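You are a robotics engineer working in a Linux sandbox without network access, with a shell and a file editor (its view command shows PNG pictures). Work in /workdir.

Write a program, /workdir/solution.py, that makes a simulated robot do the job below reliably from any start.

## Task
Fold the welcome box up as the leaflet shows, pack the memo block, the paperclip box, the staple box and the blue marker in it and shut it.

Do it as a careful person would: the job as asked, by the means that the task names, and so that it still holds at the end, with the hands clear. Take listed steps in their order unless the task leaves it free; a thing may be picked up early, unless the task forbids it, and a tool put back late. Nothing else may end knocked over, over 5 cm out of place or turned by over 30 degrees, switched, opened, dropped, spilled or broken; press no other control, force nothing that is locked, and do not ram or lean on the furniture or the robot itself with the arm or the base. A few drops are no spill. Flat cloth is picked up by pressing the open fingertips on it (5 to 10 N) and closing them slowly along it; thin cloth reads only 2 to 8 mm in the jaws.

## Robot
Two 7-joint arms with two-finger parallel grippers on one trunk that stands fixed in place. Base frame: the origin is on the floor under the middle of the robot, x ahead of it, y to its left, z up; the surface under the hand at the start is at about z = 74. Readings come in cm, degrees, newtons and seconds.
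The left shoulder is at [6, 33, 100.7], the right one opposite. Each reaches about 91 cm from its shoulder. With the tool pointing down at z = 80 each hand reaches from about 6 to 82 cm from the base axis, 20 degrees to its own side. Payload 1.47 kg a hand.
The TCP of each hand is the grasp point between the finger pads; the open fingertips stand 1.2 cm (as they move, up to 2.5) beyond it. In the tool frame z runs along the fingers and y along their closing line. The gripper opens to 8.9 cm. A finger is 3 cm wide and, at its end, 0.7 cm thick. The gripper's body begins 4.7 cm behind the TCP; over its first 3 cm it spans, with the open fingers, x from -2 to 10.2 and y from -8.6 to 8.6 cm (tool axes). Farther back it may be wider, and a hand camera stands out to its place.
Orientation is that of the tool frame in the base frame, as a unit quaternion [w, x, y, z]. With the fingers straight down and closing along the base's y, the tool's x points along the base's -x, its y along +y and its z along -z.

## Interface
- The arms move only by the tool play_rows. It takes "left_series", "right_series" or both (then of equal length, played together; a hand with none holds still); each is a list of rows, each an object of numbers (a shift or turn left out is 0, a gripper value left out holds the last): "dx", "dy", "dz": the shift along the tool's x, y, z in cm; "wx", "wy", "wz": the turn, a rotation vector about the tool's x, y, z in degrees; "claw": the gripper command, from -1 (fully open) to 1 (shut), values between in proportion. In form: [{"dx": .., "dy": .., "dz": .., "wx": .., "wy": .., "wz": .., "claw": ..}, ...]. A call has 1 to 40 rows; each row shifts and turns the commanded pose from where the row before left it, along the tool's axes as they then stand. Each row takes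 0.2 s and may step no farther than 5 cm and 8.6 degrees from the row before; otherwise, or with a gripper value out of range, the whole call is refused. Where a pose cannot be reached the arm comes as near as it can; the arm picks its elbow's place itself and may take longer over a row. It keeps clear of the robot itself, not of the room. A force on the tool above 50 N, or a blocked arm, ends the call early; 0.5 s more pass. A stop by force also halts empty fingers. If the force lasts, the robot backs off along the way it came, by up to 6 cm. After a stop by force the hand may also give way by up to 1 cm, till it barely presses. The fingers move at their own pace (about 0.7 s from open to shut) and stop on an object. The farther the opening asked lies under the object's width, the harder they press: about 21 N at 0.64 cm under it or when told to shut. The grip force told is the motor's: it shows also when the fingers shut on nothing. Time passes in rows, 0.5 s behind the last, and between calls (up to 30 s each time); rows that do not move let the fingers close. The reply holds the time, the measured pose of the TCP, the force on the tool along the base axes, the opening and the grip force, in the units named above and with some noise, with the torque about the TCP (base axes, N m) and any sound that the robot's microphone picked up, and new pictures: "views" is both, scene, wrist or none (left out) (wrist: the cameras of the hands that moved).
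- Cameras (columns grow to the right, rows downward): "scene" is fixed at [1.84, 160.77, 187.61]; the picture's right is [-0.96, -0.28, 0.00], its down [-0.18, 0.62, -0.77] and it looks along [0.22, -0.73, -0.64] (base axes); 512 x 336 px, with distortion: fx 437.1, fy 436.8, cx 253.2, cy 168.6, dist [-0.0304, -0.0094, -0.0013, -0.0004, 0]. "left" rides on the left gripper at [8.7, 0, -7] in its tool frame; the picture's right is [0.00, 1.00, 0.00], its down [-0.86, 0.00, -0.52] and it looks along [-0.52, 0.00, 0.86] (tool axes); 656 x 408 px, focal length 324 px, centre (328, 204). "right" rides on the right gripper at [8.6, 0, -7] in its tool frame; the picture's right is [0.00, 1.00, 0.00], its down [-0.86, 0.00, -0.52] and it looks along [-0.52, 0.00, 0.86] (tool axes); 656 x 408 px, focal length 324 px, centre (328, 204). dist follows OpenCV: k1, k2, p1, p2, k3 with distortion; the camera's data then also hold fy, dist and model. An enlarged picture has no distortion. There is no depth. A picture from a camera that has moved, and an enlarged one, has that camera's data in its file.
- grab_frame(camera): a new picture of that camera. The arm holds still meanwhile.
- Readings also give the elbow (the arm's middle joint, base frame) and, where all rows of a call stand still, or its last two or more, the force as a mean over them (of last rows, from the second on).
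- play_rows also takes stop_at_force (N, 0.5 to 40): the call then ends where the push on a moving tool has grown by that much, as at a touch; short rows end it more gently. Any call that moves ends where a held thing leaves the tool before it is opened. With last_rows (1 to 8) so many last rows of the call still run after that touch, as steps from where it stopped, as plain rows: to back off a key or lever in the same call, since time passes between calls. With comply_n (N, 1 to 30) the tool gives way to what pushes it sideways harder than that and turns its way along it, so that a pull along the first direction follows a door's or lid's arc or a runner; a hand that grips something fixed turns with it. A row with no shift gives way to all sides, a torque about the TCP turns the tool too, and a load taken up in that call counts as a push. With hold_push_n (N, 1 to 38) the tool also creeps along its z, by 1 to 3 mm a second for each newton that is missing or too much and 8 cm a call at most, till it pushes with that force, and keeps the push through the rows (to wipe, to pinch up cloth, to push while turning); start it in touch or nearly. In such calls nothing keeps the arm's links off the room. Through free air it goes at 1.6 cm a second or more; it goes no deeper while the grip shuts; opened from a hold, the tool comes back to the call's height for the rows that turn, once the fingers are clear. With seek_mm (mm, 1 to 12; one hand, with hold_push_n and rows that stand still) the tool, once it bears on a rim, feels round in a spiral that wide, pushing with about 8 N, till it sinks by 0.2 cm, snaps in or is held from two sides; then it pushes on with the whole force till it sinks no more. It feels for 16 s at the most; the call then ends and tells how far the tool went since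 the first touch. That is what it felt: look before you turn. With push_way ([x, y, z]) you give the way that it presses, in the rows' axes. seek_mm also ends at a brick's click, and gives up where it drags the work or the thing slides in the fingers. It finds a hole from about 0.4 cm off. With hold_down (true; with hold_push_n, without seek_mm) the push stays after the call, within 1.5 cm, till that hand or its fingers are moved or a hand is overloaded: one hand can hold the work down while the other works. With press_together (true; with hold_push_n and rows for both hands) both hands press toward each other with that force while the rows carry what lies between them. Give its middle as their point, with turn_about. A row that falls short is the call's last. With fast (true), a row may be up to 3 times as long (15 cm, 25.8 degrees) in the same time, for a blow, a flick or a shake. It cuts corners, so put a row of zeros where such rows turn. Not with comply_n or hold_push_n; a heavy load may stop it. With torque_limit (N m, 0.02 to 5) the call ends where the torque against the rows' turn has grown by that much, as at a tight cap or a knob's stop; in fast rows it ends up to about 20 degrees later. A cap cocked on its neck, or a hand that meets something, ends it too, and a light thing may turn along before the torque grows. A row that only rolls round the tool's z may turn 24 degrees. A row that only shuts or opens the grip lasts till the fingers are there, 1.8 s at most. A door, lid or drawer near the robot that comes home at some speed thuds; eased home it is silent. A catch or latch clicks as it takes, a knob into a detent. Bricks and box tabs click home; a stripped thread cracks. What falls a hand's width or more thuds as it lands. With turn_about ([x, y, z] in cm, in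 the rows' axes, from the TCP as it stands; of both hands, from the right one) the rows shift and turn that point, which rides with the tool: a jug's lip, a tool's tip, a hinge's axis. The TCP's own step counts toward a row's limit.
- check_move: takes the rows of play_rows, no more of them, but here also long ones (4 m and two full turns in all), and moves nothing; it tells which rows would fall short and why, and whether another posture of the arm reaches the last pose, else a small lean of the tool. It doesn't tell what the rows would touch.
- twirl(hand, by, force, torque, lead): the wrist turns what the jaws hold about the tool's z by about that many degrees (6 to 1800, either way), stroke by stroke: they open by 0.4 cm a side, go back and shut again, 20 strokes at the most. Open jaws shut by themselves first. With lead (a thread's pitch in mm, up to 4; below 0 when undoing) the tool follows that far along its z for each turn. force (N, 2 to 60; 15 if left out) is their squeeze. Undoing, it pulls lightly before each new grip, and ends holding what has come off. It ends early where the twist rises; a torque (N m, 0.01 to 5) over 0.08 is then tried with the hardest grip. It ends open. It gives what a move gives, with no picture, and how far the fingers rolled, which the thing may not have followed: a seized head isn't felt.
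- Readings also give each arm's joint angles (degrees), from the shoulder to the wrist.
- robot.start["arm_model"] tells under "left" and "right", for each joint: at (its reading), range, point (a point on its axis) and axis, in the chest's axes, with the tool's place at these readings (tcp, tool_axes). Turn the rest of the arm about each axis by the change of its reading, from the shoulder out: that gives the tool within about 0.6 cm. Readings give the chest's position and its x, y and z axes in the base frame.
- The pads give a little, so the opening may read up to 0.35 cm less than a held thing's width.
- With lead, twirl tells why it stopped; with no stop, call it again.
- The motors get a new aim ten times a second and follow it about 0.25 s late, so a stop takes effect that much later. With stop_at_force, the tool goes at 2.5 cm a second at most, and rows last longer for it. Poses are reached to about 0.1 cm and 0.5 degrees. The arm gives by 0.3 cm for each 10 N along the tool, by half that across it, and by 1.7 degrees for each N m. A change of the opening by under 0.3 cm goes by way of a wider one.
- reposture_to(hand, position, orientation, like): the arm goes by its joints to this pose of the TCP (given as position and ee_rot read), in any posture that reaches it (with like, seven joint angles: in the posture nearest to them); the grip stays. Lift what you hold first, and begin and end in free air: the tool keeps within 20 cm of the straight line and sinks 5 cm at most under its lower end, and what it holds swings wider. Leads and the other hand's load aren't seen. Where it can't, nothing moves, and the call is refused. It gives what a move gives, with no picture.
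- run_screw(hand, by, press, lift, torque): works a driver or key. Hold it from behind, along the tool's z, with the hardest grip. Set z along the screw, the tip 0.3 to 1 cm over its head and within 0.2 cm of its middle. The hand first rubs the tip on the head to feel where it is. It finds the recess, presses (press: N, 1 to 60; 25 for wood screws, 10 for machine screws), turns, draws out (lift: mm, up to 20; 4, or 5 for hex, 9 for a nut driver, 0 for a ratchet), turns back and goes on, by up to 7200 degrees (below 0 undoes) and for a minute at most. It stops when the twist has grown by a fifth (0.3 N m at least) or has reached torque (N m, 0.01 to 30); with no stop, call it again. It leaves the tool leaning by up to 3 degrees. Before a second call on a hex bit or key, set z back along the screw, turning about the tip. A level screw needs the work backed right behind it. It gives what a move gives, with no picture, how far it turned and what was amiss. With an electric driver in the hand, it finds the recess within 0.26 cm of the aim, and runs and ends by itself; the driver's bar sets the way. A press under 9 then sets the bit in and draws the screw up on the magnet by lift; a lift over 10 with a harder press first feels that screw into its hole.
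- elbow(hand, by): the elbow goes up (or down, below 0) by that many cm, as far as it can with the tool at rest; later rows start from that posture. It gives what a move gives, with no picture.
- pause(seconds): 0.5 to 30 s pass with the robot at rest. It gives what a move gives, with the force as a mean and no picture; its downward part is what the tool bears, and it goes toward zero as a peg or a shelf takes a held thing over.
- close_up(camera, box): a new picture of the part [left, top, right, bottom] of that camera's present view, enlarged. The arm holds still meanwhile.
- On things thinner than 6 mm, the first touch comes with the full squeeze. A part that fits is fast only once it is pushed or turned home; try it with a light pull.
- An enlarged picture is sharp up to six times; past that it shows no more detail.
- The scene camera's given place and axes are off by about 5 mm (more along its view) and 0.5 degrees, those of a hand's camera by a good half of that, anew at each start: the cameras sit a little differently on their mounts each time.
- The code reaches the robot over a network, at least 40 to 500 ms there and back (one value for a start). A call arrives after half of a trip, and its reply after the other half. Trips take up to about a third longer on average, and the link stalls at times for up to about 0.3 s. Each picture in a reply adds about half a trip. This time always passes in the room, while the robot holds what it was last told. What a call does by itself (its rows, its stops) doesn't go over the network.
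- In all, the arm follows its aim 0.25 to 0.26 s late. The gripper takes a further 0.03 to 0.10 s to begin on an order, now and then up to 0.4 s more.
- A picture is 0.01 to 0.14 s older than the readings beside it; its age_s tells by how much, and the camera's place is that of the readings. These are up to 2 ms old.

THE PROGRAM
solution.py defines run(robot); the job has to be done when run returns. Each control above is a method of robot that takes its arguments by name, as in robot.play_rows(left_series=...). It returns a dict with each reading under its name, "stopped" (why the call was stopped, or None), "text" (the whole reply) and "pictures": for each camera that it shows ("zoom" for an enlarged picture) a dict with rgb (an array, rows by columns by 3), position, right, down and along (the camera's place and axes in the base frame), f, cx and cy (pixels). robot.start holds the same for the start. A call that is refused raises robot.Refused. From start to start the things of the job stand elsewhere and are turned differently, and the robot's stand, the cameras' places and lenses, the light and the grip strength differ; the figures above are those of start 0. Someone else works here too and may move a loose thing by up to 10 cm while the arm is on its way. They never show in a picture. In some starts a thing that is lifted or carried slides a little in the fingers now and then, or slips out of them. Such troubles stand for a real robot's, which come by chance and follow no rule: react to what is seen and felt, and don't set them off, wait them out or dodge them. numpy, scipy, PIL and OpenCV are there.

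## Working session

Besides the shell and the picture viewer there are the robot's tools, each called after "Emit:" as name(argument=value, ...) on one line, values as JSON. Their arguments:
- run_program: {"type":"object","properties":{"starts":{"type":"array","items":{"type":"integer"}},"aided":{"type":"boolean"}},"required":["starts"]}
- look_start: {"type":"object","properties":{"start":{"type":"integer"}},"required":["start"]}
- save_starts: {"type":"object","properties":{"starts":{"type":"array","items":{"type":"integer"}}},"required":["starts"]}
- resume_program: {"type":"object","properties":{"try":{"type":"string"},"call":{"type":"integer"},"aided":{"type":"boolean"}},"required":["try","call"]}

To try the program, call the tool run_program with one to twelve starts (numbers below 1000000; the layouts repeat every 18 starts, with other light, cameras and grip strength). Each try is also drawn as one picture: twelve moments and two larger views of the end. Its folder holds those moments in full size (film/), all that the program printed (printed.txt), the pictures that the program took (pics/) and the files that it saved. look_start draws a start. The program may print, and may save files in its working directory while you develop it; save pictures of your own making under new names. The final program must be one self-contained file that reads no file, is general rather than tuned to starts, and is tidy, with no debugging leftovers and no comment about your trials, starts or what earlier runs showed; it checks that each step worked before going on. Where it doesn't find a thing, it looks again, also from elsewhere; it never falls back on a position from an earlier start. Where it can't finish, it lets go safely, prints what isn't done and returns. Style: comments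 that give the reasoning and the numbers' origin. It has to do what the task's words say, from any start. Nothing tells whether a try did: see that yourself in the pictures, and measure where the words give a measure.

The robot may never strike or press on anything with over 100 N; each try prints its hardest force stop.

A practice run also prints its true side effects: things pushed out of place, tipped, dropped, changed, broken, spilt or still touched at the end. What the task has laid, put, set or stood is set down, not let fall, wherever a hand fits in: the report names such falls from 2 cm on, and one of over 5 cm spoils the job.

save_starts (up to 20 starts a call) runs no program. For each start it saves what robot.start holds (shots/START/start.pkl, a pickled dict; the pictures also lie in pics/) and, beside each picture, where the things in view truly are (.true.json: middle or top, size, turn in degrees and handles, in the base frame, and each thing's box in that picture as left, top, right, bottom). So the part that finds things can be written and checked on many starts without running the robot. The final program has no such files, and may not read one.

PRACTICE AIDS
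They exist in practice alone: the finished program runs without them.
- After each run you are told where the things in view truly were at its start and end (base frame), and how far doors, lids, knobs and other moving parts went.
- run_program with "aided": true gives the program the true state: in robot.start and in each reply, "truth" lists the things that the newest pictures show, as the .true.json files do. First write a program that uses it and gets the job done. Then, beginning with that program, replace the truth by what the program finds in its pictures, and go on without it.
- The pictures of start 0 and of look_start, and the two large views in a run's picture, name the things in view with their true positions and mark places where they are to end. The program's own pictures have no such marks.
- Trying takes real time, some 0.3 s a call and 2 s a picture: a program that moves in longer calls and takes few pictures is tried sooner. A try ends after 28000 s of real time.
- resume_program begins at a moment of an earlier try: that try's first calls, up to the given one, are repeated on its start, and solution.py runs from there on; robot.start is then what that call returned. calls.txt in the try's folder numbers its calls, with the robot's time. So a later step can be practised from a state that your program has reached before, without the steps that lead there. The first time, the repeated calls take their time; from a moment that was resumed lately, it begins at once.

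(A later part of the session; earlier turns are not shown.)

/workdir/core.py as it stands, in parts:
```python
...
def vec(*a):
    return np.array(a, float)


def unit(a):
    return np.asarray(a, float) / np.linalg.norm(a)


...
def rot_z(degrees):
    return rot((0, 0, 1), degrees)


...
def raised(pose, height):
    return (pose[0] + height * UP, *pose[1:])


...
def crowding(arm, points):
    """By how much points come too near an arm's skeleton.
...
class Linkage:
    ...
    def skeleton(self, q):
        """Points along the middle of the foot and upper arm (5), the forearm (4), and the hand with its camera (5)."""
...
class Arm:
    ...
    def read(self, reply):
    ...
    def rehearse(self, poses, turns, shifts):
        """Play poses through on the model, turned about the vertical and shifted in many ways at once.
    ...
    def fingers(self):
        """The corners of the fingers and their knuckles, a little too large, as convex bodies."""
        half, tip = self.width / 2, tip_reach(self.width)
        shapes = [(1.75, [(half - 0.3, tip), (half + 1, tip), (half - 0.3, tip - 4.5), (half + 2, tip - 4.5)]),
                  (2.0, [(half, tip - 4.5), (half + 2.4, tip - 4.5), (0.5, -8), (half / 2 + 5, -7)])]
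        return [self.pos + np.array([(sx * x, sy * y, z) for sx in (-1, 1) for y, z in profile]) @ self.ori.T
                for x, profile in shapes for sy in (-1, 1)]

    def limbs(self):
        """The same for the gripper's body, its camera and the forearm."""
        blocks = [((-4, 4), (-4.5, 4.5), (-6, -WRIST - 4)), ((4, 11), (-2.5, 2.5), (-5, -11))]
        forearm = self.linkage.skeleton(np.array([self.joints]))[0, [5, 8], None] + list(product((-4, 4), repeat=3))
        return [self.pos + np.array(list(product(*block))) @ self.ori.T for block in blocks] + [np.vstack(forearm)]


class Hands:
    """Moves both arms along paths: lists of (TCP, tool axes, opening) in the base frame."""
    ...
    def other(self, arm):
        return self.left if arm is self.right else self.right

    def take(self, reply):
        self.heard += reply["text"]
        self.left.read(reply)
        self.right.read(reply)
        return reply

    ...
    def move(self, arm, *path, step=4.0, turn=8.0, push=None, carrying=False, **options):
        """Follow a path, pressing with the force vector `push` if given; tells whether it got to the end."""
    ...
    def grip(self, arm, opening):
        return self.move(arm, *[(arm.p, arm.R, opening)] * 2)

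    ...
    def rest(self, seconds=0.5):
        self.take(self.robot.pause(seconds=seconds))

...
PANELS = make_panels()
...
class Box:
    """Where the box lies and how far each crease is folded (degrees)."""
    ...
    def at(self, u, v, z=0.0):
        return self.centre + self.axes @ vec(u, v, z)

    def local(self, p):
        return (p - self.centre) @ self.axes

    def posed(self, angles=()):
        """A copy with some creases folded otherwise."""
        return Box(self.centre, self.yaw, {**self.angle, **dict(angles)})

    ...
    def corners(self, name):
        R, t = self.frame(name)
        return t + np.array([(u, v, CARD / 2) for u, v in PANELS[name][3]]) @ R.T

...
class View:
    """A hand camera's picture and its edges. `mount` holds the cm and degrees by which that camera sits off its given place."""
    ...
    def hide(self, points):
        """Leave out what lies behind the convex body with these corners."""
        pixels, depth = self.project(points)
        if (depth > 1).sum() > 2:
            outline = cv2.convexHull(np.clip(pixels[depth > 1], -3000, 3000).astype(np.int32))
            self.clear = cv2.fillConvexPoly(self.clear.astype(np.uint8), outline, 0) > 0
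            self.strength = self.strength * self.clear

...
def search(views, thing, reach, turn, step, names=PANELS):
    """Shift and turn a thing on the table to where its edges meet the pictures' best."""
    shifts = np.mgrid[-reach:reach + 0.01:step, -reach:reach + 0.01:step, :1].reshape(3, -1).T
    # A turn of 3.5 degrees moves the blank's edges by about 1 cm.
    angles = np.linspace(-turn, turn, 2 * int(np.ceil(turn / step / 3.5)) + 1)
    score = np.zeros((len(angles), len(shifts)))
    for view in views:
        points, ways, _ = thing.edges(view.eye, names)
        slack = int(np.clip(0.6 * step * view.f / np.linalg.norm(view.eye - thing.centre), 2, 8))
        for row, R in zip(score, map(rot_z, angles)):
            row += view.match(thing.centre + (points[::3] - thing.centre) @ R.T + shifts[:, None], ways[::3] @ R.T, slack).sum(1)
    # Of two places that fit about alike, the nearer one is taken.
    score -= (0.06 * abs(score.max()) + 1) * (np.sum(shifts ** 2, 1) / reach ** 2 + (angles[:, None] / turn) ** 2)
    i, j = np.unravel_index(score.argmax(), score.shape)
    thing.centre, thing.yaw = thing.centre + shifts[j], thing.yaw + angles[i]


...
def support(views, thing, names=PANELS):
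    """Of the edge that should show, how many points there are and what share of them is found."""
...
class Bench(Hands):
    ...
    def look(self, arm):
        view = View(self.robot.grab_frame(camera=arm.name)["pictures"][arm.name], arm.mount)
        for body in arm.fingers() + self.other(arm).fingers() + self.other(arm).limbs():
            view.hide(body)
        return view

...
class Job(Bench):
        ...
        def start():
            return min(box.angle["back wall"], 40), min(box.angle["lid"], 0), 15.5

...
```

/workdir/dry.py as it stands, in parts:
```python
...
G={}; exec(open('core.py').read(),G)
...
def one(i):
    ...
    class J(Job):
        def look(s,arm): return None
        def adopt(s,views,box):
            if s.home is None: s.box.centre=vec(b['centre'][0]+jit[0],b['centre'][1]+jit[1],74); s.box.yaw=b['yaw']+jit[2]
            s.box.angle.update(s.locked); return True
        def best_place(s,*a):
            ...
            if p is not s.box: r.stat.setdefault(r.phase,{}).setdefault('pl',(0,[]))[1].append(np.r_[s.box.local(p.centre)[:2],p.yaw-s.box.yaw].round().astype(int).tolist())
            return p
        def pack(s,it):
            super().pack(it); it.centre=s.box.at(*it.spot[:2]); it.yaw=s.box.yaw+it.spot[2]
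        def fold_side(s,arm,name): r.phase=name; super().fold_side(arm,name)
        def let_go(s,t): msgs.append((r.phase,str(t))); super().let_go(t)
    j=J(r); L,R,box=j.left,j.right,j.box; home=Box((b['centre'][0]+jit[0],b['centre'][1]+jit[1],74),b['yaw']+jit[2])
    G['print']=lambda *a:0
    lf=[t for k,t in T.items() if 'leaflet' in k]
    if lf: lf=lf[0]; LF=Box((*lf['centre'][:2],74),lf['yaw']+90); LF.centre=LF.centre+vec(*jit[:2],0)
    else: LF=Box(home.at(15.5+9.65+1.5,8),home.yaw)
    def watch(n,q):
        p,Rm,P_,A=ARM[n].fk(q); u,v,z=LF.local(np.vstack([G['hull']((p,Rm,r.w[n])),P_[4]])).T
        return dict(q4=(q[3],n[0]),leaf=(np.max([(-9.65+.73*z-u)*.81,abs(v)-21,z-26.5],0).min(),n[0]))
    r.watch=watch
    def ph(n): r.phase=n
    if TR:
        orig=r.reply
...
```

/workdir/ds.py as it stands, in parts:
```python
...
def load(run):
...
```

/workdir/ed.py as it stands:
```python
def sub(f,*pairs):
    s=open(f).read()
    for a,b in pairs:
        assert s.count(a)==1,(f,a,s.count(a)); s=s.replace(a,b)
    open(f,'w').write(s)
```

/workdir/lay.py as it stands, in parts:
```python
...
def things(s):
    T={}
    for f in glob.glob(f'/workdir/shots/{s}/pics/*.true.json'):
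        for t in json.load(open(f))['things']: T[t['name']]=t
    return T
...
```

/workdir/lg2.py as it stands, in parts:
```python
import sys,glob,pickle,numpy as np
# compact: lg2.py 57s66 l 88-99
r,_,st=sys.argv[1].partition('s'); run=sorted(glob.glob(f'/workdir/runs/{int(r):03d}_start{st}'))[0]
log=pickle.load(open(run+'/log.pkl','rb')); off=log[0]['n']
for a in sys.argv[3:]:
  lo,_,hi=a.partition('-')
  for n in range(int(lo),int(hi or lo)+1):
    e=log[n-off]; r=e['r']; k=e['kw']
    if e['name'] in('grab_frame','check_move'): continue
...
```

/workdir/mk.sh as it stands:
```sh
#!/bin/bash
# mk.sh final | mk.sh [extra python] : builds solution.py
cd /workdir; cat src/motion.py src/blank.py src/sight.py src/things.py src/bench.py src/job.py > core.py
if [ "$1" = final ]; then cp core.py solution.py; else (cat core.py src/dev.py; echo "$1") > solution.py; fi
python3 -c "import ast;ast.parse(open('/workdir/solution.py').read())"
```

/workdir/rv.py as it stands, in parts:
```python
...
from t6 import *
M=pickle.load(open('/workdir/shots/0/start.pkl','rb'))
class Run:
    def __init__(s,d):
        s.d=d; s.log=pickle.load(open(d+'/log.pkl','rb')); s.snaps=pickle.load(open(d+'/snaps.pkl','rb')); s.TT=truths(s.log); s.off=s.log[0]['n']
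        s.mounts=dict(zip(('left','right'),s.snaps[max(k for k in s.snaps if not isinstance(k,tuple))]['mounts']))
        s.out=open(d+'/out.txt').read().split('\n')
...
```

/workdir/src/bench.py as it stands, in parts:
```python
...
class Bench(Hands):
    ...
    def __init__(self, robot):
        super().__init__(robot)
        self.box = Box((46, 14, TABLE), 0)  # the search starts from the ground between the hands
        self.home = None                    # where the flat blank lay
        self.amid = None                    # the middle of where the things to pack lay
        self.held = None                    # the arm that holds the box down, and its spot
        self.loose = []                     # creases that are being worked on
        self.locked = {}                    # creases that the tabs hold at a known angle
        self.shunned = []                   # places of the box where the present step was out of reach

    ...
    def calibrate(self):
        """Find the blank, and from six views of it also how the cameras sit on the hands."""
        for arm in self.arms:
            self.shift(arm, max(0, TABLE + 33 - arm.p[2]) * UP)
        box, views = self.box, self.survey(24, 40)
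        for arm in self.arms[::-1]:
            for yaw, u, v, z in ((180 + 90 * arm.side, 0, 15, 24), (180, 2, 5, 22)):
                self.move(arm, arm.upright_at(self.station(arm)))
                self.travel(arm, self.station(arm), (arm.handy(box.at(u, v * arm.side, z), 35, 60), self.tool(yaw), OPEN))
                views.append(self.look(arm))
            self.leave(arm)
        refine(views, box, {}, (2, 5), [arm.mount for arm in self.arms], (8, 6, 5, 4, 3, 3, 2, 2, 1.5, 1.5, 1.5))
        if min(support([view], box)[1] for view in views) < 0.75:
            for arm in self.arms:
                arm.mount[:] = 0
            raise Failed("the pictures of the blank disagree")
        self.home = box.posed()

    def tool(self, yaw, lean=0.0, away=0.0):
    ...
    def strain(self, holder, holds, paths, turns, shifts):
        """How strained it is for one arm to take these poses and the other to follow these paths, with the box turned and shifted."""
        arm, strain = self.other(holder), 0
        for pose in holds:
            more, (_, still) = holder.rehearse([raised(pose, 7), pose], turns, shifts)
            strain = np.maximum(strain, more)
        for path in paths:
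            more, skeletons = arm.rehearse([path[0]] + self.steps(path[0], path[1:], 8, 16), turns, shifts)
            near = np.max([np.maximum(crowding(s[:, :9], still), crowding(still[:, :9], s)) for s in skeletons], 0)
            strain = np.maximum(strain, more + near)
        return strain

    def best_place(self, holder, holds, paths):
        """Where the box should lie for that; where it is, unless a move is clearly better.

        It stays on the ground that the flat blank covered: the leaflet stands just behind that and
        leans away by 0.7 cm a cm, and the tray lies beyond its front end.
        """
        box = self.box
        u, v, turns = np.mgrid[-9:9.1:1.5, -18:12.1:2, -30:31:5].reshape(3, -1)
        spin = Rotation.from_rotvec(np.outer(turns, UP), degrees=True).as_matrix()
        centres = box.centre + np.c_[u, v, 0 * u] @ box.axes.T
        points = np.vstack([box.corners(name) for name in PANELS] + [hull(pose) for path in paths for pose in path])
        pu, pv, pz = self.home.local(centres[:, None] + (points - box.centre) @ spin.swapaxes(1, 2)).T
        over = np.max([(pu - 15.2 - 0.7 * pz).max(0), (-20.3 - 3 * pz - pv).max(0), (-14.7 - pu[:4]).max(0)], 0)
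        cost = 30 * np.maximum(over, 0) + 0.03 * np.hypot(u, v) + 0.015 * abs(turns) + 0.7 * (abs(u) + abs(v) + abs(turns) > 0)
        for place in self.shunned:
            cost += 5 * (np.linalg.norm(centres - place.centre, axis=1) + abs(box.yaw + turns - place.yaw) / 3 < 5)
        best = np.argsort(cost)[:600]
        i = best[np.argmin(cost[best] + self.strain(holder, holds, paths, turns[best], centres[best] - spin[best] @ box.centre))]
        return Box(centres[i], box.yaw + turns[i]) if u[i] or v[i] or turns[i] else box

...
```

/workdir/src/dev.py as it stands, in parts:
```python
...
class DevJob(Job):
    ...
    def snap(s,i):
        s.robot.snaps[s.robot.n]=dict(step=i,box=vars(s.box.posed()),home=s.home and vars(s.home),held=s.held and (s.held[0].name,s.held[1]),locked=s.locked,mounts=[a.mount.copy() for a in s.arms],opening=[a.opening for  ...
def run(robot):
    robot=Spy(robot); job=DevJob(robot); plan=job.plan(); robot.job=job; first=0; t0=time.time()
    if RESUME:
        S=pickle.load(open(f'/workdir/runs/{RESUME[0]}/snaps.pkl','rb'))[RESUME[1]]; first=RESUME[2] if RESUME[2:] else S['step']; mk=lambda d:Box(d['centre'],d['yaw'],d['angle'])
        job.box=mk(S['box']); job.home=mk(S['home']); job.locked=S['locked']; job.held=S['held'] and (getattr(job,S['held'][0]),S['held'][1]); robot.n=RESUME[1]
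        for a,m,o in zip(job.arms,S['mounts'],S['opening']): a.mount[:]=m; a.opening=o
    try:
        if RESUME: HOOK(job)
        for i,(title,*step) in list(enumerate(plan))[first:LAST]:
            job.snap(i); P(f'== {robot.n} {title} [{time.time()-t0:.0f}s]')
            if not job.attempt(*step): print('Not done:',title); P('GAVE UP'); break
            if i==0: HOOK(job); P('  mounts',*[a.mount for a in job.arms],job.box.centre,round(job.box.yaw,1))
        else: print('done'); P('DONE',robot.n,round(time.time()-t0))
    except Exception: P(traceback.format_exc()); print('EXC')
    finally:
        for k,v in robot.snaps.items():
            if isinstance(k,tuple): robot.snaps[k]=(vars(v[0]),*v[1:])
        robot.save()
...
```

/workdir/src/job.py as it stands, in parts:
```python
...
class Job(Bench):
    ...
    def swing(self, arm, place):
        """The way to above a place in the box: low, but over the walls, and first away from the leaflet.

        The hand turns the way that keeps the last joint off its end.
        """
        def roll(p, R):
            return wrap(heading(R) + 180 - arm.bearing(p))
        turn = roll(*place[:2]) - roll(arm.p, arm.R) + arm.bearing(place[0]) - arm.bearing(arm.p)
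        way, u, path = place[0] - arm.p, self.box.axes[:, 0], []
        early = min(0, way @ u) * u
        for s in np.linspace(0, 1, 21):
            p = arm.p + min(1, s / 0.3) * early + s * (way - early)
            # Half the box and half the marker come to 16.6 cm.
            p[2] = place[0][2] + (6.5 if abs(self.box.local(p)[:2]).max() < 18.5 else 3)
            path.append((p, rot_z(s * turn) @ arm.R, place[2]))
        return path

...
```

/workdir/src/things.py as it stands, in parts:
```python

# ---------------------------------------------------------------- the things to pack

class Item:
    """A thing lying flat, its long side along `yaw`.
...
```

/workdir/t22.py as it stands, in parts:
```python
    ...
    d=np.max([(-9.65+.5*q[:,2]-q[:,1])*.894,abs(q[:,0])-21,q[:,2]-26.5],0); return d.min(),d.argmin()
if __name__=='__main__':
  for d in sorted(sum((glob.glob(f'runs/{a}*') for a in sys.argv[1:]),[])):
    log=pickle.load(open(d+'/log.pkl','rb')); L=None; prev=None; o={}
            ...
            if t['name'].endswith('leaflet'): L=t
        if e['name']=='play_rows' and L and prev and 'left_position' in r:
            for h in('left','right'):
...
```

```bash
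cd /workdir && python3 - <<'E'
from ed import *
sub('src/bench.py',
('''        It stays on the ground that the flat blank covered: the leaflet stands just behind that and
        leans away by 0.7 cm a cm, and the tray lies beyond its front end.
''','''        It stays on the ground that the flat blank covered. The leaflet may touch that from behind, askew by
        up to 30 degrees, and leans away by 0.5 cm a cm; the tray lies beyond the front end.
'''),
('''        over = np.max([(pu - 15.2 - 0.7 * pz).max(0), (-20.3 - 3 * pz - pv).max(0), (-14.7 - pu[:4]).max(0)], 0)
''','''        leaflet = 14.2 + 0.5 * np.minimum(0, pv + 14.7) + 0.5 * pz
        over = np.max([(pu - leaflet).max(0), (-20.3 - 3 * pz - pv).max(0), (-15.8 - pu[:4]).max(0)], 0)
'''))
sub('dry.py',("    lf=[t for k,t in T.items() if 'leaflet' in k]\n","    import pickle; D=pickle.load(open('lay.pkl','rb')); lf=[t for k,t in {**T,**D.get(i%18,{})}.items() if 'leaflet' in k]\n"),
("(-9.65+.73*z-u)*.81","(-9.65+.5*z-u)*.894"),("leaf=2,","leaf=1.5,"))
E
./mk.sh final; OMP_NUM_THREADS=1 python3 dry.py -v 0:18 | cut -c1-520; python3 lg2.py 57s64 r 460-468; grep -A14 "pack the four" runs/057_start64/out.txt | tail -3 | cut -c1-100;  grep "^ *4[5-7][0-9] " runs/057_start64/out.txt | cut -c1-100
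```

```text
0 [38. 30.] 23 t=574 FAILED fold the side walls | 
      near side the fingers lost the near side
      near side the fingers lost the near side
      near side the fingers lost the near side
1 [46. 18.] 3 t=570 FAILED fold the side walls | 
      near side the fingers lost the near side
      near side the fingers lost the near side
      near side the fingers lost the near side
2 [40. 21.] -7 t=570 FAILED fold the side walls | 
      near side the fingers lost the near side
      near side the fingers lost the near side
      near side the fingers lost the near side
3 [40.  9.] 13 t=569 FAILED fold the side walls | 
      near side the fingers lost the near side
      near side the fingers lost the near side
      near side the fingers lost the near side
4 [46. 22.] 10 t=570 FAILED fold the side walls | 
      near side the fingers lost the near side
      near side the fingers lost the near side
      near side the fingers lost the near side
5 [43. 22.] -8 t=572 FAILED fold the side walls | 
      near side the fingers lost the near side
      near side the fingers lost the near side
      near side the fingers lost the near side
6 [46.  6.] 15 t=569 FAILED fold the side walls | 
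      near side the fingers lost the near side
      near side the fingers lost the near side
      near side the fingers lost the near side
7 [49.  7.] 17 t=569 FAILED fold the side walls | 
      near side the fingers lost the near side
      near side the fingers lost the near side
      near side the fingers lost the near side
8 [38. 22.] -20 t=573 FAILED fold the side walls | 
      near side the fingers lost the near side
      near side the fingers lost the near side
      near side the fingers lost the near side
9 [39. 11.] 12 t=572 FAILED fold the side walls | 
      near side the fingers lost the near side
      near side the fingers lost the near side
      near side the fingers lost the near side
10 [41. 16.] -6 t=569 FAILED fold the side walls | 
      near side the fingers lost the near side
      near side the fingers lost the near side
      near side the fingers lost the near side
11 [41. 20.] -17 t=571 FAILED fold the side walls | 
      near side the fingers lost the near side
      near side the fingers lost the near side
      near side the fingers lost the near side
12 [49. 20.] -8 t=574 FAILED fold the side walls | 
      near side the fingers lost the near side
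      near side the fingers lost the near side
      near side the fingers lost the near side
13 [41. -1.] 12 t=568 FAILED fold the side walls | 
      near side the fingers lost the near side
      near side the fingers lost the near side
      near side the fingers lost the near side
14 [46. 22.] -11 t=571 FAILED fold the side walls | 
      near side the fingers lost the near side
      near side the fingers lost the near side
      near side the fingers lost the near side
15 [57. 22.] 1 t=573 FAILED fold the side walls | 
      near side the fingers lost the near side
      near side the fingers lost the near side
      near side the fingers lost the near side
16 [51. 28.] 1 t=572 FAILED fold the side walls | 
      near side the fingers lost the near side
      near side the fingers lost the near side
      near side the fingers lost the near side
17 [48. 29.] -7 t=573 FAILED fold the side walls | 
      near side the fingers lost the near side
      near side the fingers lost the near side
      near side the fingers lost the near side
460 repo [57.08 -23.13 104.66] F[0 1 0] w6.79 g0 
462 r6 [63.52 -21.88 84.63] F[-1 0 -1] w7.93 g0 
464 r1 [63.34 -22.07 82.71] F[1 0 0] w7.93 g0 
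465 r16 s4 [63.2 -22.06 76.5] F[0 1 0] w7.93 g0 
466 r2 [63.22 -22.03 76.53] F[1 0 0] w6.6 g28 
467 r40 [48.32 17.36 83.22] F[0 -1 0] w6.6 g28 
468 r3 [47.79 20.66 83.27] F[1 0 0] w6.6 g28 
   450 paperclip box [0.66 0.97] [-5.45 -1.96] 86 True err [-0.1 -0.1] z 75.3
   458 staple box [0.54 0.99] [ 12.06 -46.67] -31 False err [-0.06  0.07] z 75.3
   463 staple box [0.59 1.  ] [ 11.94 -46.74] -34 False err [-0.16 -0.03] z 75.3
   450 paperclip box [0.66 0.97] [-5.45 -1.96] 86 True err [-0.1 -0.1] z 75.3
   458 staple box [0.54 0.99] [ 12.06 -46.67] -31 False err [-0.06  0.07] z 75.3
   463 staple box [0.59 1.  ] [ 11.94 -46.74] -34 False err [-0.16 -0.03] z 75.3
469 follow<pack<pack_all 874:0.90 err[0.07 0.05] 0.5
   474 staple box [0.54 0.96] [ 4.7  -1.98] -90 True err [-0.14 -0.14] z 75.2
   478 blue marker [0.92 0.91] [ -4.98 -41.38] 62 False err [-0.08  0.22] z 75.3
```

```bash
cd /workdir && python3 - <<'E'
from ed import *
sub('src/job.py',("min(1, s / 0.3) * early","min(1, s / 0.15) * early"))
sub('dry.py',("        def look(s,arm): return None\n","""        def look(s,arm): return None
        def keep_bent(s,arm,n,t): s.rest(t)
        def pick(s,it,p,R,o): s.move(s.right,(p+6*G['UP'],R,o)); s.move(s.right,(p,R,o)); s.grip(s.right,it.span)
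"""))
E
./mk.sh final; OMP_NUM_THREADS=1 python3 dry.py -v 0:18 | cut -c1-520
```

```text
0 [38. 30.] 23 t=782  | near side:  [[-6, 0, 0]] | back ears: big=9.8grip/base@78 [[1, 12, -10]] | front ears:  [[2, -6, 0]] | far wing:  [[0, 0, 15]] | near wing:  [[0, 2, 0]] | set the box for packing:  [[-2, -10, 0]] | shut the box:  [[3, 0, 0]]
1 [46. 18.] 3 t=748  | near side:  [[-6, 0, 0]] | back ears:  [[4, 2, 0]] | front ears:  [[-3, 2, 0]] | far wing:  [[0, 0, 10]]
2 [40. 21.] -7 t=763  | near side:  [[-4, 2, 10]] | back ears:  [[4, 4, -5]] | front ears:  [[-3, 8, 5]] | raise back:  [[0, -4, 5]] | far wing:  [[0, -4, 10]] | flap:  [[0, 0, 5]] | set the box for packing:  [[-1, -4, 0]]
3 [40.  9.] 13 t=777  | near side:  [[-6, 0, 0]] | back ears:  [[6, 0, 5]] | front ears:  [[-3, 12, -10]] | far wing:  [[0, 0, 10]] | near wing:  [[5, 2, -10]] | flap:  [[-2, 0, 0]]
4 [46. 22.] 10 t=766  | near side:  [[-6, 0, 0]] | back ears:  [[4, 10, 0]] | far wing:  [[-2, -2, 15]] | near wing:  [[0, 2, 0]] | flap:  [[1, 0, 0]] | set the box for packing:  [[-5, -10, 0]]
5 [43. 22.] -8 t=763  | near side:  [[-4, 2, 10]] | back ears:  [[3, 2, 0]] | front ears:  [[-2, 8, -5]] | front wall: sw=-62.0r@153 | raise back:  [[1, -2, 15]] | far wing:  [[0, -2, 15]] | set the box for packing:  [[-5, -8, 0]]
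6 [46.  6.] 15 t=772  | near side:  [[-6, 0, 0]] | back ears:  [[4, 0, 0]] | front ears:  [[-1, 4, -5]] | raise back:  [[0, 10, 0]] | far wing:  [[-2, 0, 10]] | near wing:  [[0, 0, -15]]
7 [49.  7.] 17 t=766  | near side:  [[-6, 0, 0]] | front ears:  [[0, 4, 0]] | raise back:  [[3, 12, 0]] | far wing:  [[0, 0, 5]] | near wing:  [[0, 0, -10]]
8 [38. 22.] -20 t=741  | near side:  [[-6, 4, 0]] | front ears:  [[2, 8, 10]] | raise back:  [[1, -4, 15]] | far wing:  [[-4, -8, 0]]
9 [39. 11.] 12 t=770  | near side:  [[-6, 0, 0]] | back ears:  [[6, 0, 5]] | front ears:  [[-1, 10, -5]] | far wing:  [[-2, 0, 5]] | near wing:  [[2, 0, -15]]
10 [41. 16.] -6 t=766  | near side:  [[-5, 2, 10]] | back ears:  [[6, 6, -5]] | front ears:  [[-4, 2, 5]] | far wing:  [[-1, -8, 0]] | flap:  [[2, -2, 0]]
11 [41. 20.] -17 t=766  | near side:  [[-6, 6, 0]] | front ears:  [[3, 8, 5]] | raise back:  [[0, -4, 20]] | far wing:  [[-3, -6, 5]] | flap:  [[1, 0, 0]] | set the box for packing:  [[0, -2, 0]]
12 [49. 20.] -8 t=761  | near side:  [[-4, 2, 10]] | front ears:  [[1, 8, 0]] | raise back:  [[0, -4, 5]] | far wing:  [[0, -4, 15]] | near wing:  [[2, 2, -5]] | set the box for packing:  [[-3, -6, 0]]
13 [41. -1.] 12 t=777  | near side:  [[-6, 0, 0]] | back ears:  [[4, 0, 0]] | front ears:  [[0, 10, 0]] | raise back:  [[1, 10, 0]] | far wing:  [[0, 0, 10]] | near wing:  [[4, 2, -10]]
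14 [46. 22.] -11 t=755  | near side:  [[-6, 12, 0]] | raise back:  [[1, -10, 10]] | far wing:  [[2, -4, 15]] | near wing:  [[0, 0, -5]]
15 [57. 22.] 1 t=764  | near side:  [[-5, 2, 10]] | front ears:  [[0, 2, -15]] | raise back:  [[0, -2, 10]] | far wing:  [[1, -4, 20]] | near wing:  [[2, 0, -10]] | set the box for packing:  [[-4, -6, -5]]
16 [51. 28.] 1 t=760  | near side:  [[-5, 2, 10]] | far side: leaf=1.0l@62 | front ears:  [[0, 2, -10]] | raise back:  [[2, -2, 10]] | far wing:  [[0, -4, 15]] | near wing:  [[0, 0, -10]] | set the box for packing:  [[-3, -8, -10]]
17 [48. 29.] -7 t=756  | near side:  [[-6, 8, 0]] | front ears:  [[0, -4, 0]] | front wall: sw=-60.9r@146 | raise back:  [[2, -8, 10]] | far wing:  [[2, -4, 15]] | near wing:  [[2, 0, -5]] | set the box for packing:  [[-3, -2, -10]]
```

```bash
cd /workdir && TR="back ears" OMP_NUM_THREADS=1 python3 dry.py -v 0 | head -22 | cut -c1-220; grep -n "big" fake.py | cut -c1-260; grep -E "place|TROUBLE|check" runs/057_start54/out.txt | head -8 | cut -c1-150
```

```text
0 [38. 30.] 23 t=782  | near side:  [[-6, 0, 0]] | back ears: big=9.8grip/base@78 [[1, 12, -10]] | front ears:  [[2, -6, 0]] | far wing:  [[0, 0, 15]] | near wing:  [[0, 2, 0]] | set the box for packing:  [[-2, -10, 0]] 
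72 play_r ['move', 'leave', 'bring'] l [ 7. 34. 33.] [ -54.  -15.    3.  116.    1.   79. -162.] r [-7. -6.  3.] [ 41.  37.  19. 107.  35.  24.  92.]
73 repost ['reposture', 'overlook', 'leave'] l [ 7. 34. 33.] [-50. -15.  -0. 116.  -0.  79.  63.] r [-7. -6.  3.] [ 41.  37.  19. 107.  35.  24.  92.]
74 play_r ['move', 'shift', 'lift'] l [ 7. 34. 33.] [-50. -15.  -0. 116.  -0.  79.  63.] r [-7. -6. 11.] [ 42.  28.  17. 107.  32.  33.  98.]
75 play_r ['move', 'hop', 'bring'] l [ 7. 34. 33.] [-50. -15.  -0. 116.  -0.  79.  63.] r [-16.  -2.  11.] [ 61.  22.   8. 112.  13.  36. 126.]
76 play_r ['move', 'bring', 'steady'] l [ 7. 34. 33.] [-50. -15.  -0. 116.  -0.  79.  63.] r [-16.  -2.   5.] [ 61.  29.   9. 113.  13.  28. 124.]
77 play_r ['move', 'grip', 'pinch'] l [ 7. 34. 33.] [-50. -15.  -0. 116.  -0.  79.  63.] r [-16.  -2.   5.] [ 61.  29.   9. 113.  13.  28. 124.]
78 play_r ['move', 'carry', 'bring'] l [ 7. 34. 33.] [-50. -15.  -0. 116.  -0.  79.  63.] r [-14.  12.   5.] [ 75.  46.   2.  83.   8.  38. 147.]
79 play_r ['move', 'grip', 'bring'] l [ 7. 34. 33.] [-50. -15.  -0. 116.  -0.  79.  63.] r [-14.  12.   5.] [ 75.  46.   2.  83.   8.  38. 147.]
80 play_r ['move', 'leave', 'steady'] l [ 3. 41. 33.] [-56. -15.  -5. 116.  -1.  79.  64.] r [-14.  12.   5.] [ 75.  46.   2.  83.   8.  38. 147.]
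81 repost ['reposture', 'overlook', 'leave'] l [ 3. 41. 33.] [-62. -15.  -0. 116.  -0.  79.  41.] r [-14.  12.   5.] [ 75.  46.   2.  83.   8.  38. 147.]
82 play_r ['move', 'shift', 'lift'] l [ 3. 41. 33.] [-62. -15.  -0. 116.  -0.  79.  41.] r [-14.  12.  11.] [ 75.  41.   2.  81.   8.  44. 148.]
83 play_r ['move', 'hop', 'steady'] l [ 3. 41. 33.] [-62. -15.  -0. 116.  -0.  79.  41.] r [-5. 10. 11.] [ 65.  48.   5.  72.  13.  42. 137.]
84 play_r ['move', 'hold', 'steady'] l [ 3. 41. 33.] [-62. -15.  -0. 116.  -0.  79.  41.] r [-5. 10.  3.] [ 65.  55.   6.  72.  14.  35. 134.]
85 play_r ['move', 'press', 'hold'] l [ 3. 41. 33.] [-62. -15.  -0. 116.  -0.  79.  41.] r [-5. 10.  3.] [ 65.  55.   6.  72.  14.  35. 134.]
86 play_r ['move', 'press', 'hold'] l [ 3. 41. 33.] [-62. -15.  -0. 116.  -0.  79.  41.] r [-5. 10.  3.] [ 65.  55.   6.  72.  14.  35. 134.]
87 repost ['reposture', 'travel', 'go'] l [ 3. 41. 33.] [-62. -15.  -0. 116.  -0.  79.  41.] r [-5. 10.  3.] [ 65.  55.   6.  72.  14.  35. 134.]
88 play_r ['move', 'travel', 'go'] l [13. 24. 12.] [-53.   9.   8. 125.  23.  61.  45.] r [-5. 10.  3.] [ 65.  55.   6.  72.  14.  35. 134.]
89 play_r ['move', 'fold_ear', 'fold_ears'] l [ 7. 18.  4.] [-50.   8.  12. 142.  30.  45.  41.] r [-5. 10.  3.] [ 65.  55.   6.  72.  14.  35. 134.]
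90 play_r ['move', 'fold_ear', 'fold_ears'] l [ 6. 18.  5.] [-50.   5.  13. 146.  31.  45.  40.] r [-5. 10.  3.] [ 65.  55.   6.  72.  14.  35. 134.]
91 pause ['rest', 'fold_ear', 'fold_ears'] l [ 6. 18.  5.] [-50.   5.  13. 146.  31.  45.  40.] r [-5. 10.  3.] [ 65.  55.   6.  72.  14.  35. 134.]
92 play_r ['move', 'grip', 'fold_ear'] l [ 6. 18.  5.] [-50.   5.  13. 146.  31.  45.  40.] r [-5. 10.  3.] [ 65.  55.   6.  72.  14.  35. 134.]
21:        big=min(x for x in g if x[1] in BIG or x[2] in BIG); small=min(x for x in g if not(x[1] in BIG or x[2] in BIG))
25:        return dict(big=big,small=small,own=min(own,fu),lim=(lim.min(),n[0],int(lim.argmin())+1),err=(-err,n[0]),sw=(-abs(ARM[n].swivel(q)),n[0]))
54:            if e>.5 or J['big'][0]<10.5 or J['own'][0]<11 or J['small'][0]<4: bad.append(f"{q.round()} {e:.1f} {J['big']} {J['own']}")
57 check<fold_side<fold_sides 332:0.97 err[ 0.02 -0.11] -0.1 NS=88(88) NFE=-13(-13) NBE=-13(-13)
  place [-4.5 -0. ] 0 home [-4.31  0.07] 0
101 check<fold_side<fold_sides 342:0.96 err[ 0.18 -0.21] 0.2 FS=92(91) FFE=-29(-28) FBE=-28(-28)
  place [ 4.5 12. ] 0 home [ 0.41 12.22] 0
136 check<fold_ear<fold_ears 390:0.94 err[ 0.09 -0.02] 0.0 FBE=96(93)
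150 check<fold_ear<fold_ears 438:0.94 err[ 0.08 -0.25] -0.0 NBE=91(92)
  place [-4.5 -4. ] -5 home [-3.53  8.2 ] -5
183 check<fold_ear<fold_ears 446:0.89 err[-0.09 -0.03] 0.0 FFE=93(92)
```

```bash
cd /workdir && cat rv.py | head -30; cat > t23.py <<'E'
import sys,glob,pickle,time,numpy as np
from core import *
from multiprocessing import Pool
np.set_printoptions(suppress=True,precision=1,linewidth=220)
class Leaflet:
    def __init__(s,c,y): s.centre,s.yaw=c,y
    def edges(s,eye,names=None):
        lines=[[(z/2,v,z),(0,1,0)] for z in (0,26.5) for v in np.arange(-21,21,0.4)]+[[(z/2,v,z),unit((1,0,2))] for v in(-21,21) for z in np.arange(0,26.5,0.4)]
        p,w=(np.array(lines)@rot_z(s.yaw).T).swapaxes(0,1); return s.centre+p,w,None
def one(d):
    log=pickle.load(open(d+'/log.pkl','rb')); S=pickle.load(open(d+'/snaps.pkl','rb')); n=min(k for k in S if not isinstance(k,tuple) and k>0); S=S[n]
    home=Box(S['home']['centre'],S['home']['yaw']); views=[]; L=None; job=Hands(type('R',(),{'start':pickle.load(open('shots/0/start.pkl','rb'))})); 
    for e in log[:n]:
        if 'left_position' in e['r']: job.take(e['r'])
        if e['name']=='grab_frame':
            k=e['kw']['camera']; arm=getattr(job,k); v=View(e['r']['pictures'][k],S['mounts'][k=='right'])
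            for b in arm.fingers()+job.other(arm).fingers()+job.other(arm).limbs(): v.hide(b)
            views.append(v); L=next((t for t in e['r']['truth'] if t['name'].endswith('leaflet')),L)
    t0=time.time(); lf=Leaflet(home.at(19,0),home.yaw)
    search(views,lf,18,35,1.2); search(views,lf,1.6,4,0.4)
    T=Box(vec(*L['centre'][:2],74)+rot_z(L['yaw'])@vec(0,-9.65,0),L['yaw']+90)
    return f"{d[5:]} {int(d.split('start')[1])%18} {T.local(lf.centre)[:2]} {lf.yaw-T.yaw:.1f} {np.array(support(views,lf))*[1,100]} {time.time()-t0:.1f}s"
if __name__=='__main__':
    with Pool(2) as p:
        for o in p.imap(one,sorted(sum((glob.glob(f'runs/{a}*') for a in sys.argv[1:]),[]))): print(o)
E
OMP_NUM_THREADS=1 python3 t23.py 055 057
```

```text
# replay of fits from a dev run
from t6 import *
M=pickle.load(open('/workdir/shots/0/start.pkl','rb'))
class Run:
    def __init__(s,d):
        s.d=d; s.log=pickle.load(open(d+'/log.pkl','rb')); s.snaps=pickle.load(open(d+'/snaps.pkl','rb')); s.TT=truths(s.log); s.off=s.log[0]['n']
        s.mounts=dict(zip(('left','right'),s.snaps[max(k for k in s.snaps if not isinstance(k,tuple))]['mounts']))
        s.out=open(d+'/out.txt').read().split('\n')
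    def view(s,n):
        st=dict(M)
        for e in s.log[:n-s.off+1]: st.update({k:v for k,v in e['r'].items() if k.startswith(('left_','right_'))})
        A={a:Arm(a,st) for a in('left','right')}; c=e['kw']['camera']; o=A['left' if c=='right' else 'right']
        v=View(e['r']['pictures'][c],s.mounts[c])
        for b in A[c].fingers()+o.fingers()+o.limbs(): v.hide(b)
        return v
    def case(s,n):
        b,loose,k=s.snaps['fit',n]; ns=[e['n'] for e in s.log[:n-s.off+1] if e['name']=='grab_frame'][-k:]
        return [s.view(i) for i in ns],Box(b['centre'],b['yaw'],b['angle']),loose
    def calls(s,pat): return [int(l.split()[0]) for l in s.out if re.match(r'\d+ '+pat,l)]
    def later(s,n,name):
        return next((T[name]['now'] for T in s.TT[n-s.off:] if name in T and T[name]['n']>=n),np.nan)
def runs(*a): return sorted(sum((glob.glob(f'runs/{x}*') for x in a),[]))
055_start19 1 [ 0.4 -0.4] -0.8 [408.   94.6] 5.2s
055_start20 2 [0.4 0.1] -0.6 [500.  96.] 5.5s
055_start22 4 [0.5 0.3] -0.4 [402.   95.5] 5.3s
055_start23 5 [ 0.4 -0.1] -0.1 [544.  98.] 5.3smultiprocessing.pool.RemoteTraceback: 
"""
Traceback (most recent call last):
  File "/workdir/t23.py", line 21, in one
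    T=Box(vec(*L['centre'][:2],74)+rot_z(L['yaw'])@vec(0,-9.65,0),L['yaw']+90)
               ~^^^^^^^^^^
TypeError: 'NoneType' object is not subscriptable
"""

The above exception was the direct cause of the following exception:

Traceback (most recent call last):
  File "/workdir/t23.py", line 25, in <module>
    for o in p.imap(one,sorted(sum((glob.glob(f'runs/{a}*') for a in sys.argv[1:]),[]))): print(o)
             ~~~~~~^^^^^^^^^^^^^^^^^^^^^^^^^^^^^^^^^^^^^^^^^^^^^^^^^^^^^^^^^^^^^^^^^^^^^
TypeError: 'NoneType' object is not subscriptable
```

```bash
cd /workdir && python3 - <<'E'
from ed import *
sub('t23.py',("    T=Box(vec(*L","    L=L or next((t for e in log for t in e['r'].get('truth') or [] if t['name'].endswith('leaflet')),None)\n    if not L: return f\"{d[5:]} no truth {home.local(lf.centre)} {lf.yaw-home.yaw:.0f} {support(views,lf)}\"\n    T=Box(vec(*L"))
E
OMP_NUM_THREADS=1 python3 t23.py 055 056 057
```

```text
055_start19 1 [ 0.4 -0.4] -0.8 [408.   94.6] 5.2s
055_start20 2 [0.4 0.1] -0.6 [500.  96.] 5.3s
055_start22 4 [0.5 0.3] -0.4 [402.   95.5] 4.7s
055_start23 5 [ 0.4 -0.1] -0.1 [544.  98.] 4.8s
055_start26 8 [0.4 0.2] -0.0 [512.   96.7] 4.5s
055_start30 12 [ 0.3 -0.2] 0.1 [443.   97.1] 4.3s
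055_start32 no truth [ 9.7 -6.7  0. ] -1 (812, np.float64(0.5172413793103449))
055_start33 15 [-6.6  1.5] -5.5 [652.   50.6] 4.3s
055_start39 3 [0. 0.] 0.5 [622.   94.9] 4.7s
055_start42 6 [ 0.5 -0.4] 0.2 [493.  97.] 4.7s
055_start52 16 [ 0.4 -0. ] -0.7 [420.   98.3] 4.3s
055_start7 7 [ 0.2 -0. ] -0.2 [509.   96.3] 4.0s
056_start20 2 [0.4 0.1] -0.6 [500.  96.] 4.3s
056_start23 5 [ 0.4 -0.1] -0.1 [547.   98.2] 4.4s
056_start26 8 [0.4 0.3] 0.0 [497.   97.2] 4.1s
056_start29 11 [0.3 0.2] 1.3 [519.   95.4] 4.1s
056_start31 13 [0.6 0.1] 0.8 [551.   94.6] 4.1s
056_start42 6 [0.5 0. ] 0.2 [494.  98.] 3.8s
056_start44 8 [0.4 0.2] -0.1 [503.   94.4] 5.0s
056_start52 16 [0. 0.] 0.6 [458.   97.4] 4.9s
057_start54 0 [ 0.2 -0.2] -0.3 [549.   94.5] 4.4s
057_start55 1 [-0.  -0.4] -0.8 [428.   95.6] 4.3s
057_start57 3 [0. 0.] 0.7 [624.   94.2] 5.4s
057_start58 4 [ 0.4 -0. ] -0.4 [459.   97.4] 5.0s
057_start60 6 [0.4 0.1] 0.4 [504.   97.6] 5.8s
057_start61 7 [ 0.2 -0.1] -0.3 [478.   97.7] 6.4s
057_start63 9 [ 0.5 -0.2] 0.3 [562.   95.7] 4.9s
057_start64 10 [0.4 0.1] 0.4 [589.   92.5] 4.7s
057_start66 12 [ 0.2 -0.2] 0.4 [481.   97.5] 5.1s
057_start70 16 [0.4 0.1] -0.7 [449.   98.2] 3.9s
```

```bash
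cd /workdir && python3 - <<'E'
from ed import *
sub('src/bench.py',
('''        It stays on the ground that the flat blank covered. The leaflet may touch that from behind, askew by
        up to 30 degrees, and leans away by 0.5 cm a cm; the tray lies beyond the front end.
''','''        It stays on the ground that the flat blank covered, which is known to be free; the hands may reach
        out over that as they rise. All keep 1.2 cm from the leaflet.
'''),
('''        pu, pv, pz = self.home.local(centres[:, None] + (points - box.centre) @ spin.swapaxes(1, 2)).T
        leaflet = 14.2 + 0.5 * np.minimum(0, pv + 14.7) + 0.5 * pz
        over = np.max([(pu - leaflet).max(0), (-20.3 - 3 * pz - pv).max(0), (-15.8 - pu[:4]).max(0)], 0)
''','''        points = centres[:, None] + (points - box.centre) @ spin.swapaxes(1, 2)
        pu, pv, pz = self.home.local(points).T
        over = np.max([(pu - 15.2 - 0.7 * pz).max(0), (-20.3 - 3 * pz - pv).max(0), (-15.8 - pu[:4]).max(0),
                       1.2 - self.leaflet.clearance(points).min(1)], 0)
'''),
('''        self.home = box.posed()
''','''        self.home, self.leaflet = box.posed(), Leaflet(box)
        self.leaflet.find(views, box)
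'''),
('''        self.amid = None ''','''        self.leaflet = None
        self.amid = None '''),
('''        arm, strain = self.other(holder), 0
        for pose in holds:
            more, (_, still) = holder.rehearse([raised(pose, 7), pose], turns, shifts)
            strain = np.maximum(strain, more)
''','''        arm, strain = self.other(holder), 0
        foot = arm.linkage.skeleton(np.array([arm.joints]))[:, :3]
        for pose in holds:
            more, (_, still) = holder.rehearse([raised(pose, 7), pose], turns, shifts)
            strain = np.maximum(strain, more + crowding(foot, still))
'''))
sub('src/things.py',('''# ---------------------------------------------------------------- the things to pack

''','''# ---------------------------------------------------------------- the other things

class Leaflet:
    """The leaflet's front sheet, A3 across and leaning back by 0.5 cm a cm. Its `centre` is the middle of its foot."""

    def __init__(self, blank):
        # Till it is seen, it is taken to stand right behind the blank.
        self.centre, self.yaw = blank.at(15.2, 0), blank.yaw

    def edges(self, eye, names=None):
        lines = [[(z / 2, v, z), (0, 1, 0)] for z in (0, 26.5) for v in np.arange(-21, 21, 0.4)]
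        lines += [[(z / 2, v, z), unit((1, 0, 2))] for v in (-21, 21) for z in np.arange(0, 26.5, 0.4)]
        points, ways = (np.array(lines) @ rot_z(self.yaw).T).swapaxes(0, 1)
        return self.centre + points, ways, None

    def find(self, views, blank):
        """The right place shows over 90 % of the outline, a wrong one about half. The blank's edges would mislead."""
        for view in views:
            view.hide(np.vstack([blank.corners(name) for name in PANELS]))
        trial = copy.copy(self)
        search(views, trial, 18, 35, 1.2)
        search(views, trial, 1.6, 4, 0.4)
        if support(views, trial)[1] > 0.75:
            self.centre, self.yaw = trial.centre, trial.yaw

    def clearance(self, points):
        """How far points lie in front of it or beside it."""
        u, v, z = np.moveaxis((points - self.centre) @ rot_z(self.yaw), -1, 0)
        return np.maximum(z / 2 - u, abs(v) - 21)


'''))
s=open('t23.py').read()
a=s.index('class Leaflet'); b=s.index('def one')
s=s[:a]+s[b:]
s=s.replace("lf=Leaflet(home.at(19,0),home.yaw)\n    search(views,lf,18,35,1.2); search(views,lf,1.6,4,0.4)","lf=Leaflet(home); lf.find(views,home)")
open('t23.py','w').write(s)
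E
./mk.sh final; OMP_NUM_THREADS=1 python3 t23.py 054 055 057 | cut -c1-80
```

```text
054_start18 0 [ 0.2 -0. ] -0.2 [549.   95.1] 6.0s
054_start21 3 [ 0.3 -0. ] 0.7 [635.   92.6] 5.8s
054_start24 6 [ 0.4 -0.2] 0.1 [471.   98.1] 4.3s
054_start25 7 [ 0.1 -0.1] -0.5 [461.   97.2] 4.5s
054_start27 9 [ 0.4 -0.2] 0.3 [598.   97.5] 4.1s
054_start28 10 [0.3 0. ] 0.1 [582.   92.8] 4.7s
054_start29 11 [0.3 0.1] 1.3 [516.   95.3] 4.4s
054_start31 13 [0.4 0.1] 0.8 [554.   95.1] 4.5s
054_start34 16 [0.1 0.2] -0.4 [453.   97.4] 4.4s
054_start35 17 [ 0.2 -0.1] 0.3 [383.   96.9] 4.4s
055_start19 1 [ 0.6 -0.2] -0.8 [396.   94.9] 4.2s
055_start20 2 [ 0.6 -0.2] -0.6 [506.   95.8] 4.2s
055_start22 4 [0.3 0.1] -0.4 [416.   97.4] 4.6s
055_start23 5 [0.2 0.1] -0.1 [547.   97.8] 4.8s
055_start26 8 [0.4 0.3] -0.0 [512.   96.7] 4.5s
055_start30 12 [ 0.5 -0.1] 0.1 [439.   97.5] 4.2s
055_start32 no truth [25.1 -9.1  0. ] 22 (328, np.float64(0.9542682926829268))
055_start33 15 [ 0.2 -0.2] -0.3 [320.   98.1] 4.3s
055_start39 3 [ 0.3 -0.1] 0.5 [615.   96.3] 4.3s
055_start42 6 [ 0.4 -0.1] 0.2 [490.   97.8] 4.0s
055_start52 16 [ 0.2 -0. ] -0.7 [428.   98.1] 4.1s
055_start7 7 [0.5 0.1] -0.2 [478.   97.7] 4.2s
057_start54 0 [ 0.3 -0.1] -0.3 [548.   95.4] 4.3s
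057_start55 1 [ 0.2 -0.2] -0.8 [415.   95.4] 4.1s
057_start57 3 [ 0.3 -0.1] 0.7 [621.   95.5] 4.3s
057_start58 4 [0.3 0.2] -0.4 [458.   97.2] 4.1s
057_start60 6 [ 0.3 -0.1] 0.4 [505.   97.4] 4.1s
057_start61 7 [ 0.1 -0. ] -0.3 [465.   97.6] 4.6s
057_start63 9 [ 0.3 -0.2] 0.3 [562.   94.8] 4.2s
057_start64 10 [0.2 0.1] 0.4 [594.   92.3] 4.2s
057_start66 12 [ 0.  -0.1] 0.4 [493.   97.4] 4.5s
057_start70 16 [0.2 0. ] -0.7 [453.   97.8] 4.5s
```

```bash
cd /workdir && python3 - <<'E'
from ed import *
sub('dry.py',("    def watch(n,q):","""    if i%18==14: LF=Box(home.at(25.1,-9.1)+G['rot_z'](home.yaw+22)@vec(9.35,0,0),home.yaw+22)
    def lfind(s,*a): s.centre,s.yaw=LF.at(-9.35,0),LF.yaw
    G['Leaflet'].find=lfind
    def watch(n,q):"""),("leaf=1.5,","leaf=1.0,"))
sub('src/dev.py',("job.locked=S['locked'];","job.leaflet=Leaflet(job.home); vars(job.leaflet).update(S.get('leaflet',{})); job.amid=S.get('amid'); job.locked=S['locked'];"),
("held=s.held and","leaflet=s.leaflet and vars(s.leaflet),amid=s.amid,held=s.held and"),
("job.box.centre,round(job.box.yaw,1))","job.box.centre,round(job.box.yaw,1),'leaflet',job.home.local(job.leaflet.centre)[:2],round(job.leaflet.yaw-job.home.yaw))"))
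E
./mk.sh final; OMP_NUM_THREADS=1 python3 dry.py -v 0:18 | cut -c1-520 | sed 's/set the box for packing/pk/; s/, /,/g'
```

```text
0 [38. 30.] 23 t=755  | near side:  [[-5,0,0]] | back ears:  [[5,12,0]] | front ears:  [[-3,-4,-5]] | far wing:  [[-1,-4,5]] | pk:  [[0,-6,0]]
1 [46. 18.] 3 t=764  | near side:  [[-4,0,0]] | back ears:  [[4,0,0]] | front ears:  [[-2,4,0]] | far wing:  [[0,0,15]] | near wing:  [[2,0,-5]] | pk:  [[-1,-2,0]]
2 [40. 21.] -7 t=742  | near side:  [[-3,2,20]] | back ears:  [[4,0,-15]] | front ears:  [[-4,2,5]] | far wing:  [[0,-2,10]]
3 [40.  9.] 13 t=770  | near side:  [[-4,0,0]] | back ears:  [[6,0,5]] | front ears:  [[-5,12,-10]] | far wing:  [[-1,2,0]] | near wing:  [[4,2,0]]
4 [46. 22.] 10 t=764  | near side:  [[-5,0,0]] | back ears:  [[5,4,0]] | front ears:  [[-2,2,0]] | far wing:  [[0,0,15]] | near wing:  [[0,0,-5]] | pk:  [[-3,-6,0]]
5 [43. 22.] -8 t=768  | near side:  [[-3,2,20]] | back ears:  [[3,0,-10]] | front ears:  [[-3,2,0]] | far wing:  [[0,-2,15]] | flap:  [[2,0,0]] | pk:  [[-1,-4,0]]
6 [46.  6.] 15 t=771  | near side:  [[-4,0,0]] | back ears:  [[4,0,0]] | front ears:  [[-1,4,0]] | raise back:  [[3,10,0]] | far wing:  [[0,0,5]] | near wing:  [[2,0,-10]]
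7 [49.  7.] 17 t=757  | near side:  [[-4,0,0]] | front ears:  [[0,4,0]] | raise back:  [[3,8,-5]] | far wing:  [[-2,0,5]] | near wing:  [[2,0,-10]]
8 [38. 22.] -20 t=742  | near side:  [[-5,10,-10]] | front ears:  [[1,4,20]] | raise back:  [[-2,-8,10]] | far wing:  [[-3,-6,5]]
9 [39. 11.] 12 t=772  | near side:  [[-4,0,0]] | back ears:  [[6,0,5]] | front ears:  [[-1,12,0]] | near wing:  [[5,4,0]] | flap:  [[-2,0,0]] | pk:  [[-2,-2,0]]
10 [41. 16.] -6 t=756  | near side:  [[-4,0,5]] | back ears:  [[6,6,0]] | front ears:  [[-3,0,0]] | far wing:  [[0,-2,10]]
11 [41. 20.] -17 t=777  | near side:  [[-3,2,20]] | back ears:  [[3,2,-5]] | front ears:  [[2,10,-10]] | raise back:  [[-2,-4,20]] | far wing:  [[0,-2,15]] | flap:  [[2,0,0]] | pk:  [[-5,-6,0]]
12 [49. 20.] -8 t=757  | near side:  [[-3,2,20]] | far side: leaf=1.0l@62 | front ears:  [[0,2,-10]] | far wing:  [[0,-4,15]] | near wing:  [[2,0,-5]] | pk:  [[-1,-2,0]]
13 [41. -1.] 12 t=770  | near side:  [[-4,0,0]] | front ears:  [[4,4,0]] | raise back:  [[-4,12,-10]] | far wing:  [[0,0,10]] | near wing:  [[3,0,-15]]
14 [46. 22.] -11 t=782  | near side:  [[-3,2,20]] | back ears:  [[1,0,-5]] | front ears:  [[-1,4,0]] | raise back:  [[2,-2,0]] | far wing:  [[0,0,20]] | near wing:  [[0,0,-5]] | pk:  [[-3,-6,0]]
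15 [57. 22.] 1 t=763  | near side:  [[-5,0,5]] | front ears:  [[0,4,-10]] | raise back:  [[0,-2,10]] | far wing:  [[1,-4,20]] | near wing:  [[2,0,-10]] | pk:  [[-4,-6,-5]]
16 [51. 28.] 1 t=761  | near side:  [[-5,2,10]] | front ears:  [[0,2,-10]] | raise back:  [[2,-2,10]] | far wing:  [[0,-4,15]] | near wing:  [[2,2,-5]] | pk:  [[-6,-8,-15]]
17 [48. 29.] -7 t=759  | near side:  [[-4,8,0]] | front ears:  [[0,-4,5]] | raise back:  [[-2,-10,0]] | far wing:  [[3,-2,20]] | near wing:  [[2,0,-5]] | pk:  [[-3,-2,-15]]
```

```bash
cd /workdir && ./mk.sh "RESUME=('057_start61',382); LAST=12
def HOOK(job):
    job.amid=vec(43,-31,74)
    for a in job.arms: a.opening=min(a.width,OPEN)"; ls runs/057_start61; sed -n '465,470p;486,489p' runs/057_start61/calls.txt | cut -c1-100
```

```text
calls.txt
film
film.png
log.pkl
out.txt
pics
printed.txt
snaps.pkl
solution.py
465 856.0 s play_rows
466 857.3 s play_rows
467 857.4 s grab_frame
468 858.0 s grab_frame
469 862.6 s play_rows
470 864.3 s reposture_to
486 890.4 s reposture_to
487 890.6 s grab_frame
488 890.9 s grab_frame
489 893.0 s grab_frame
```

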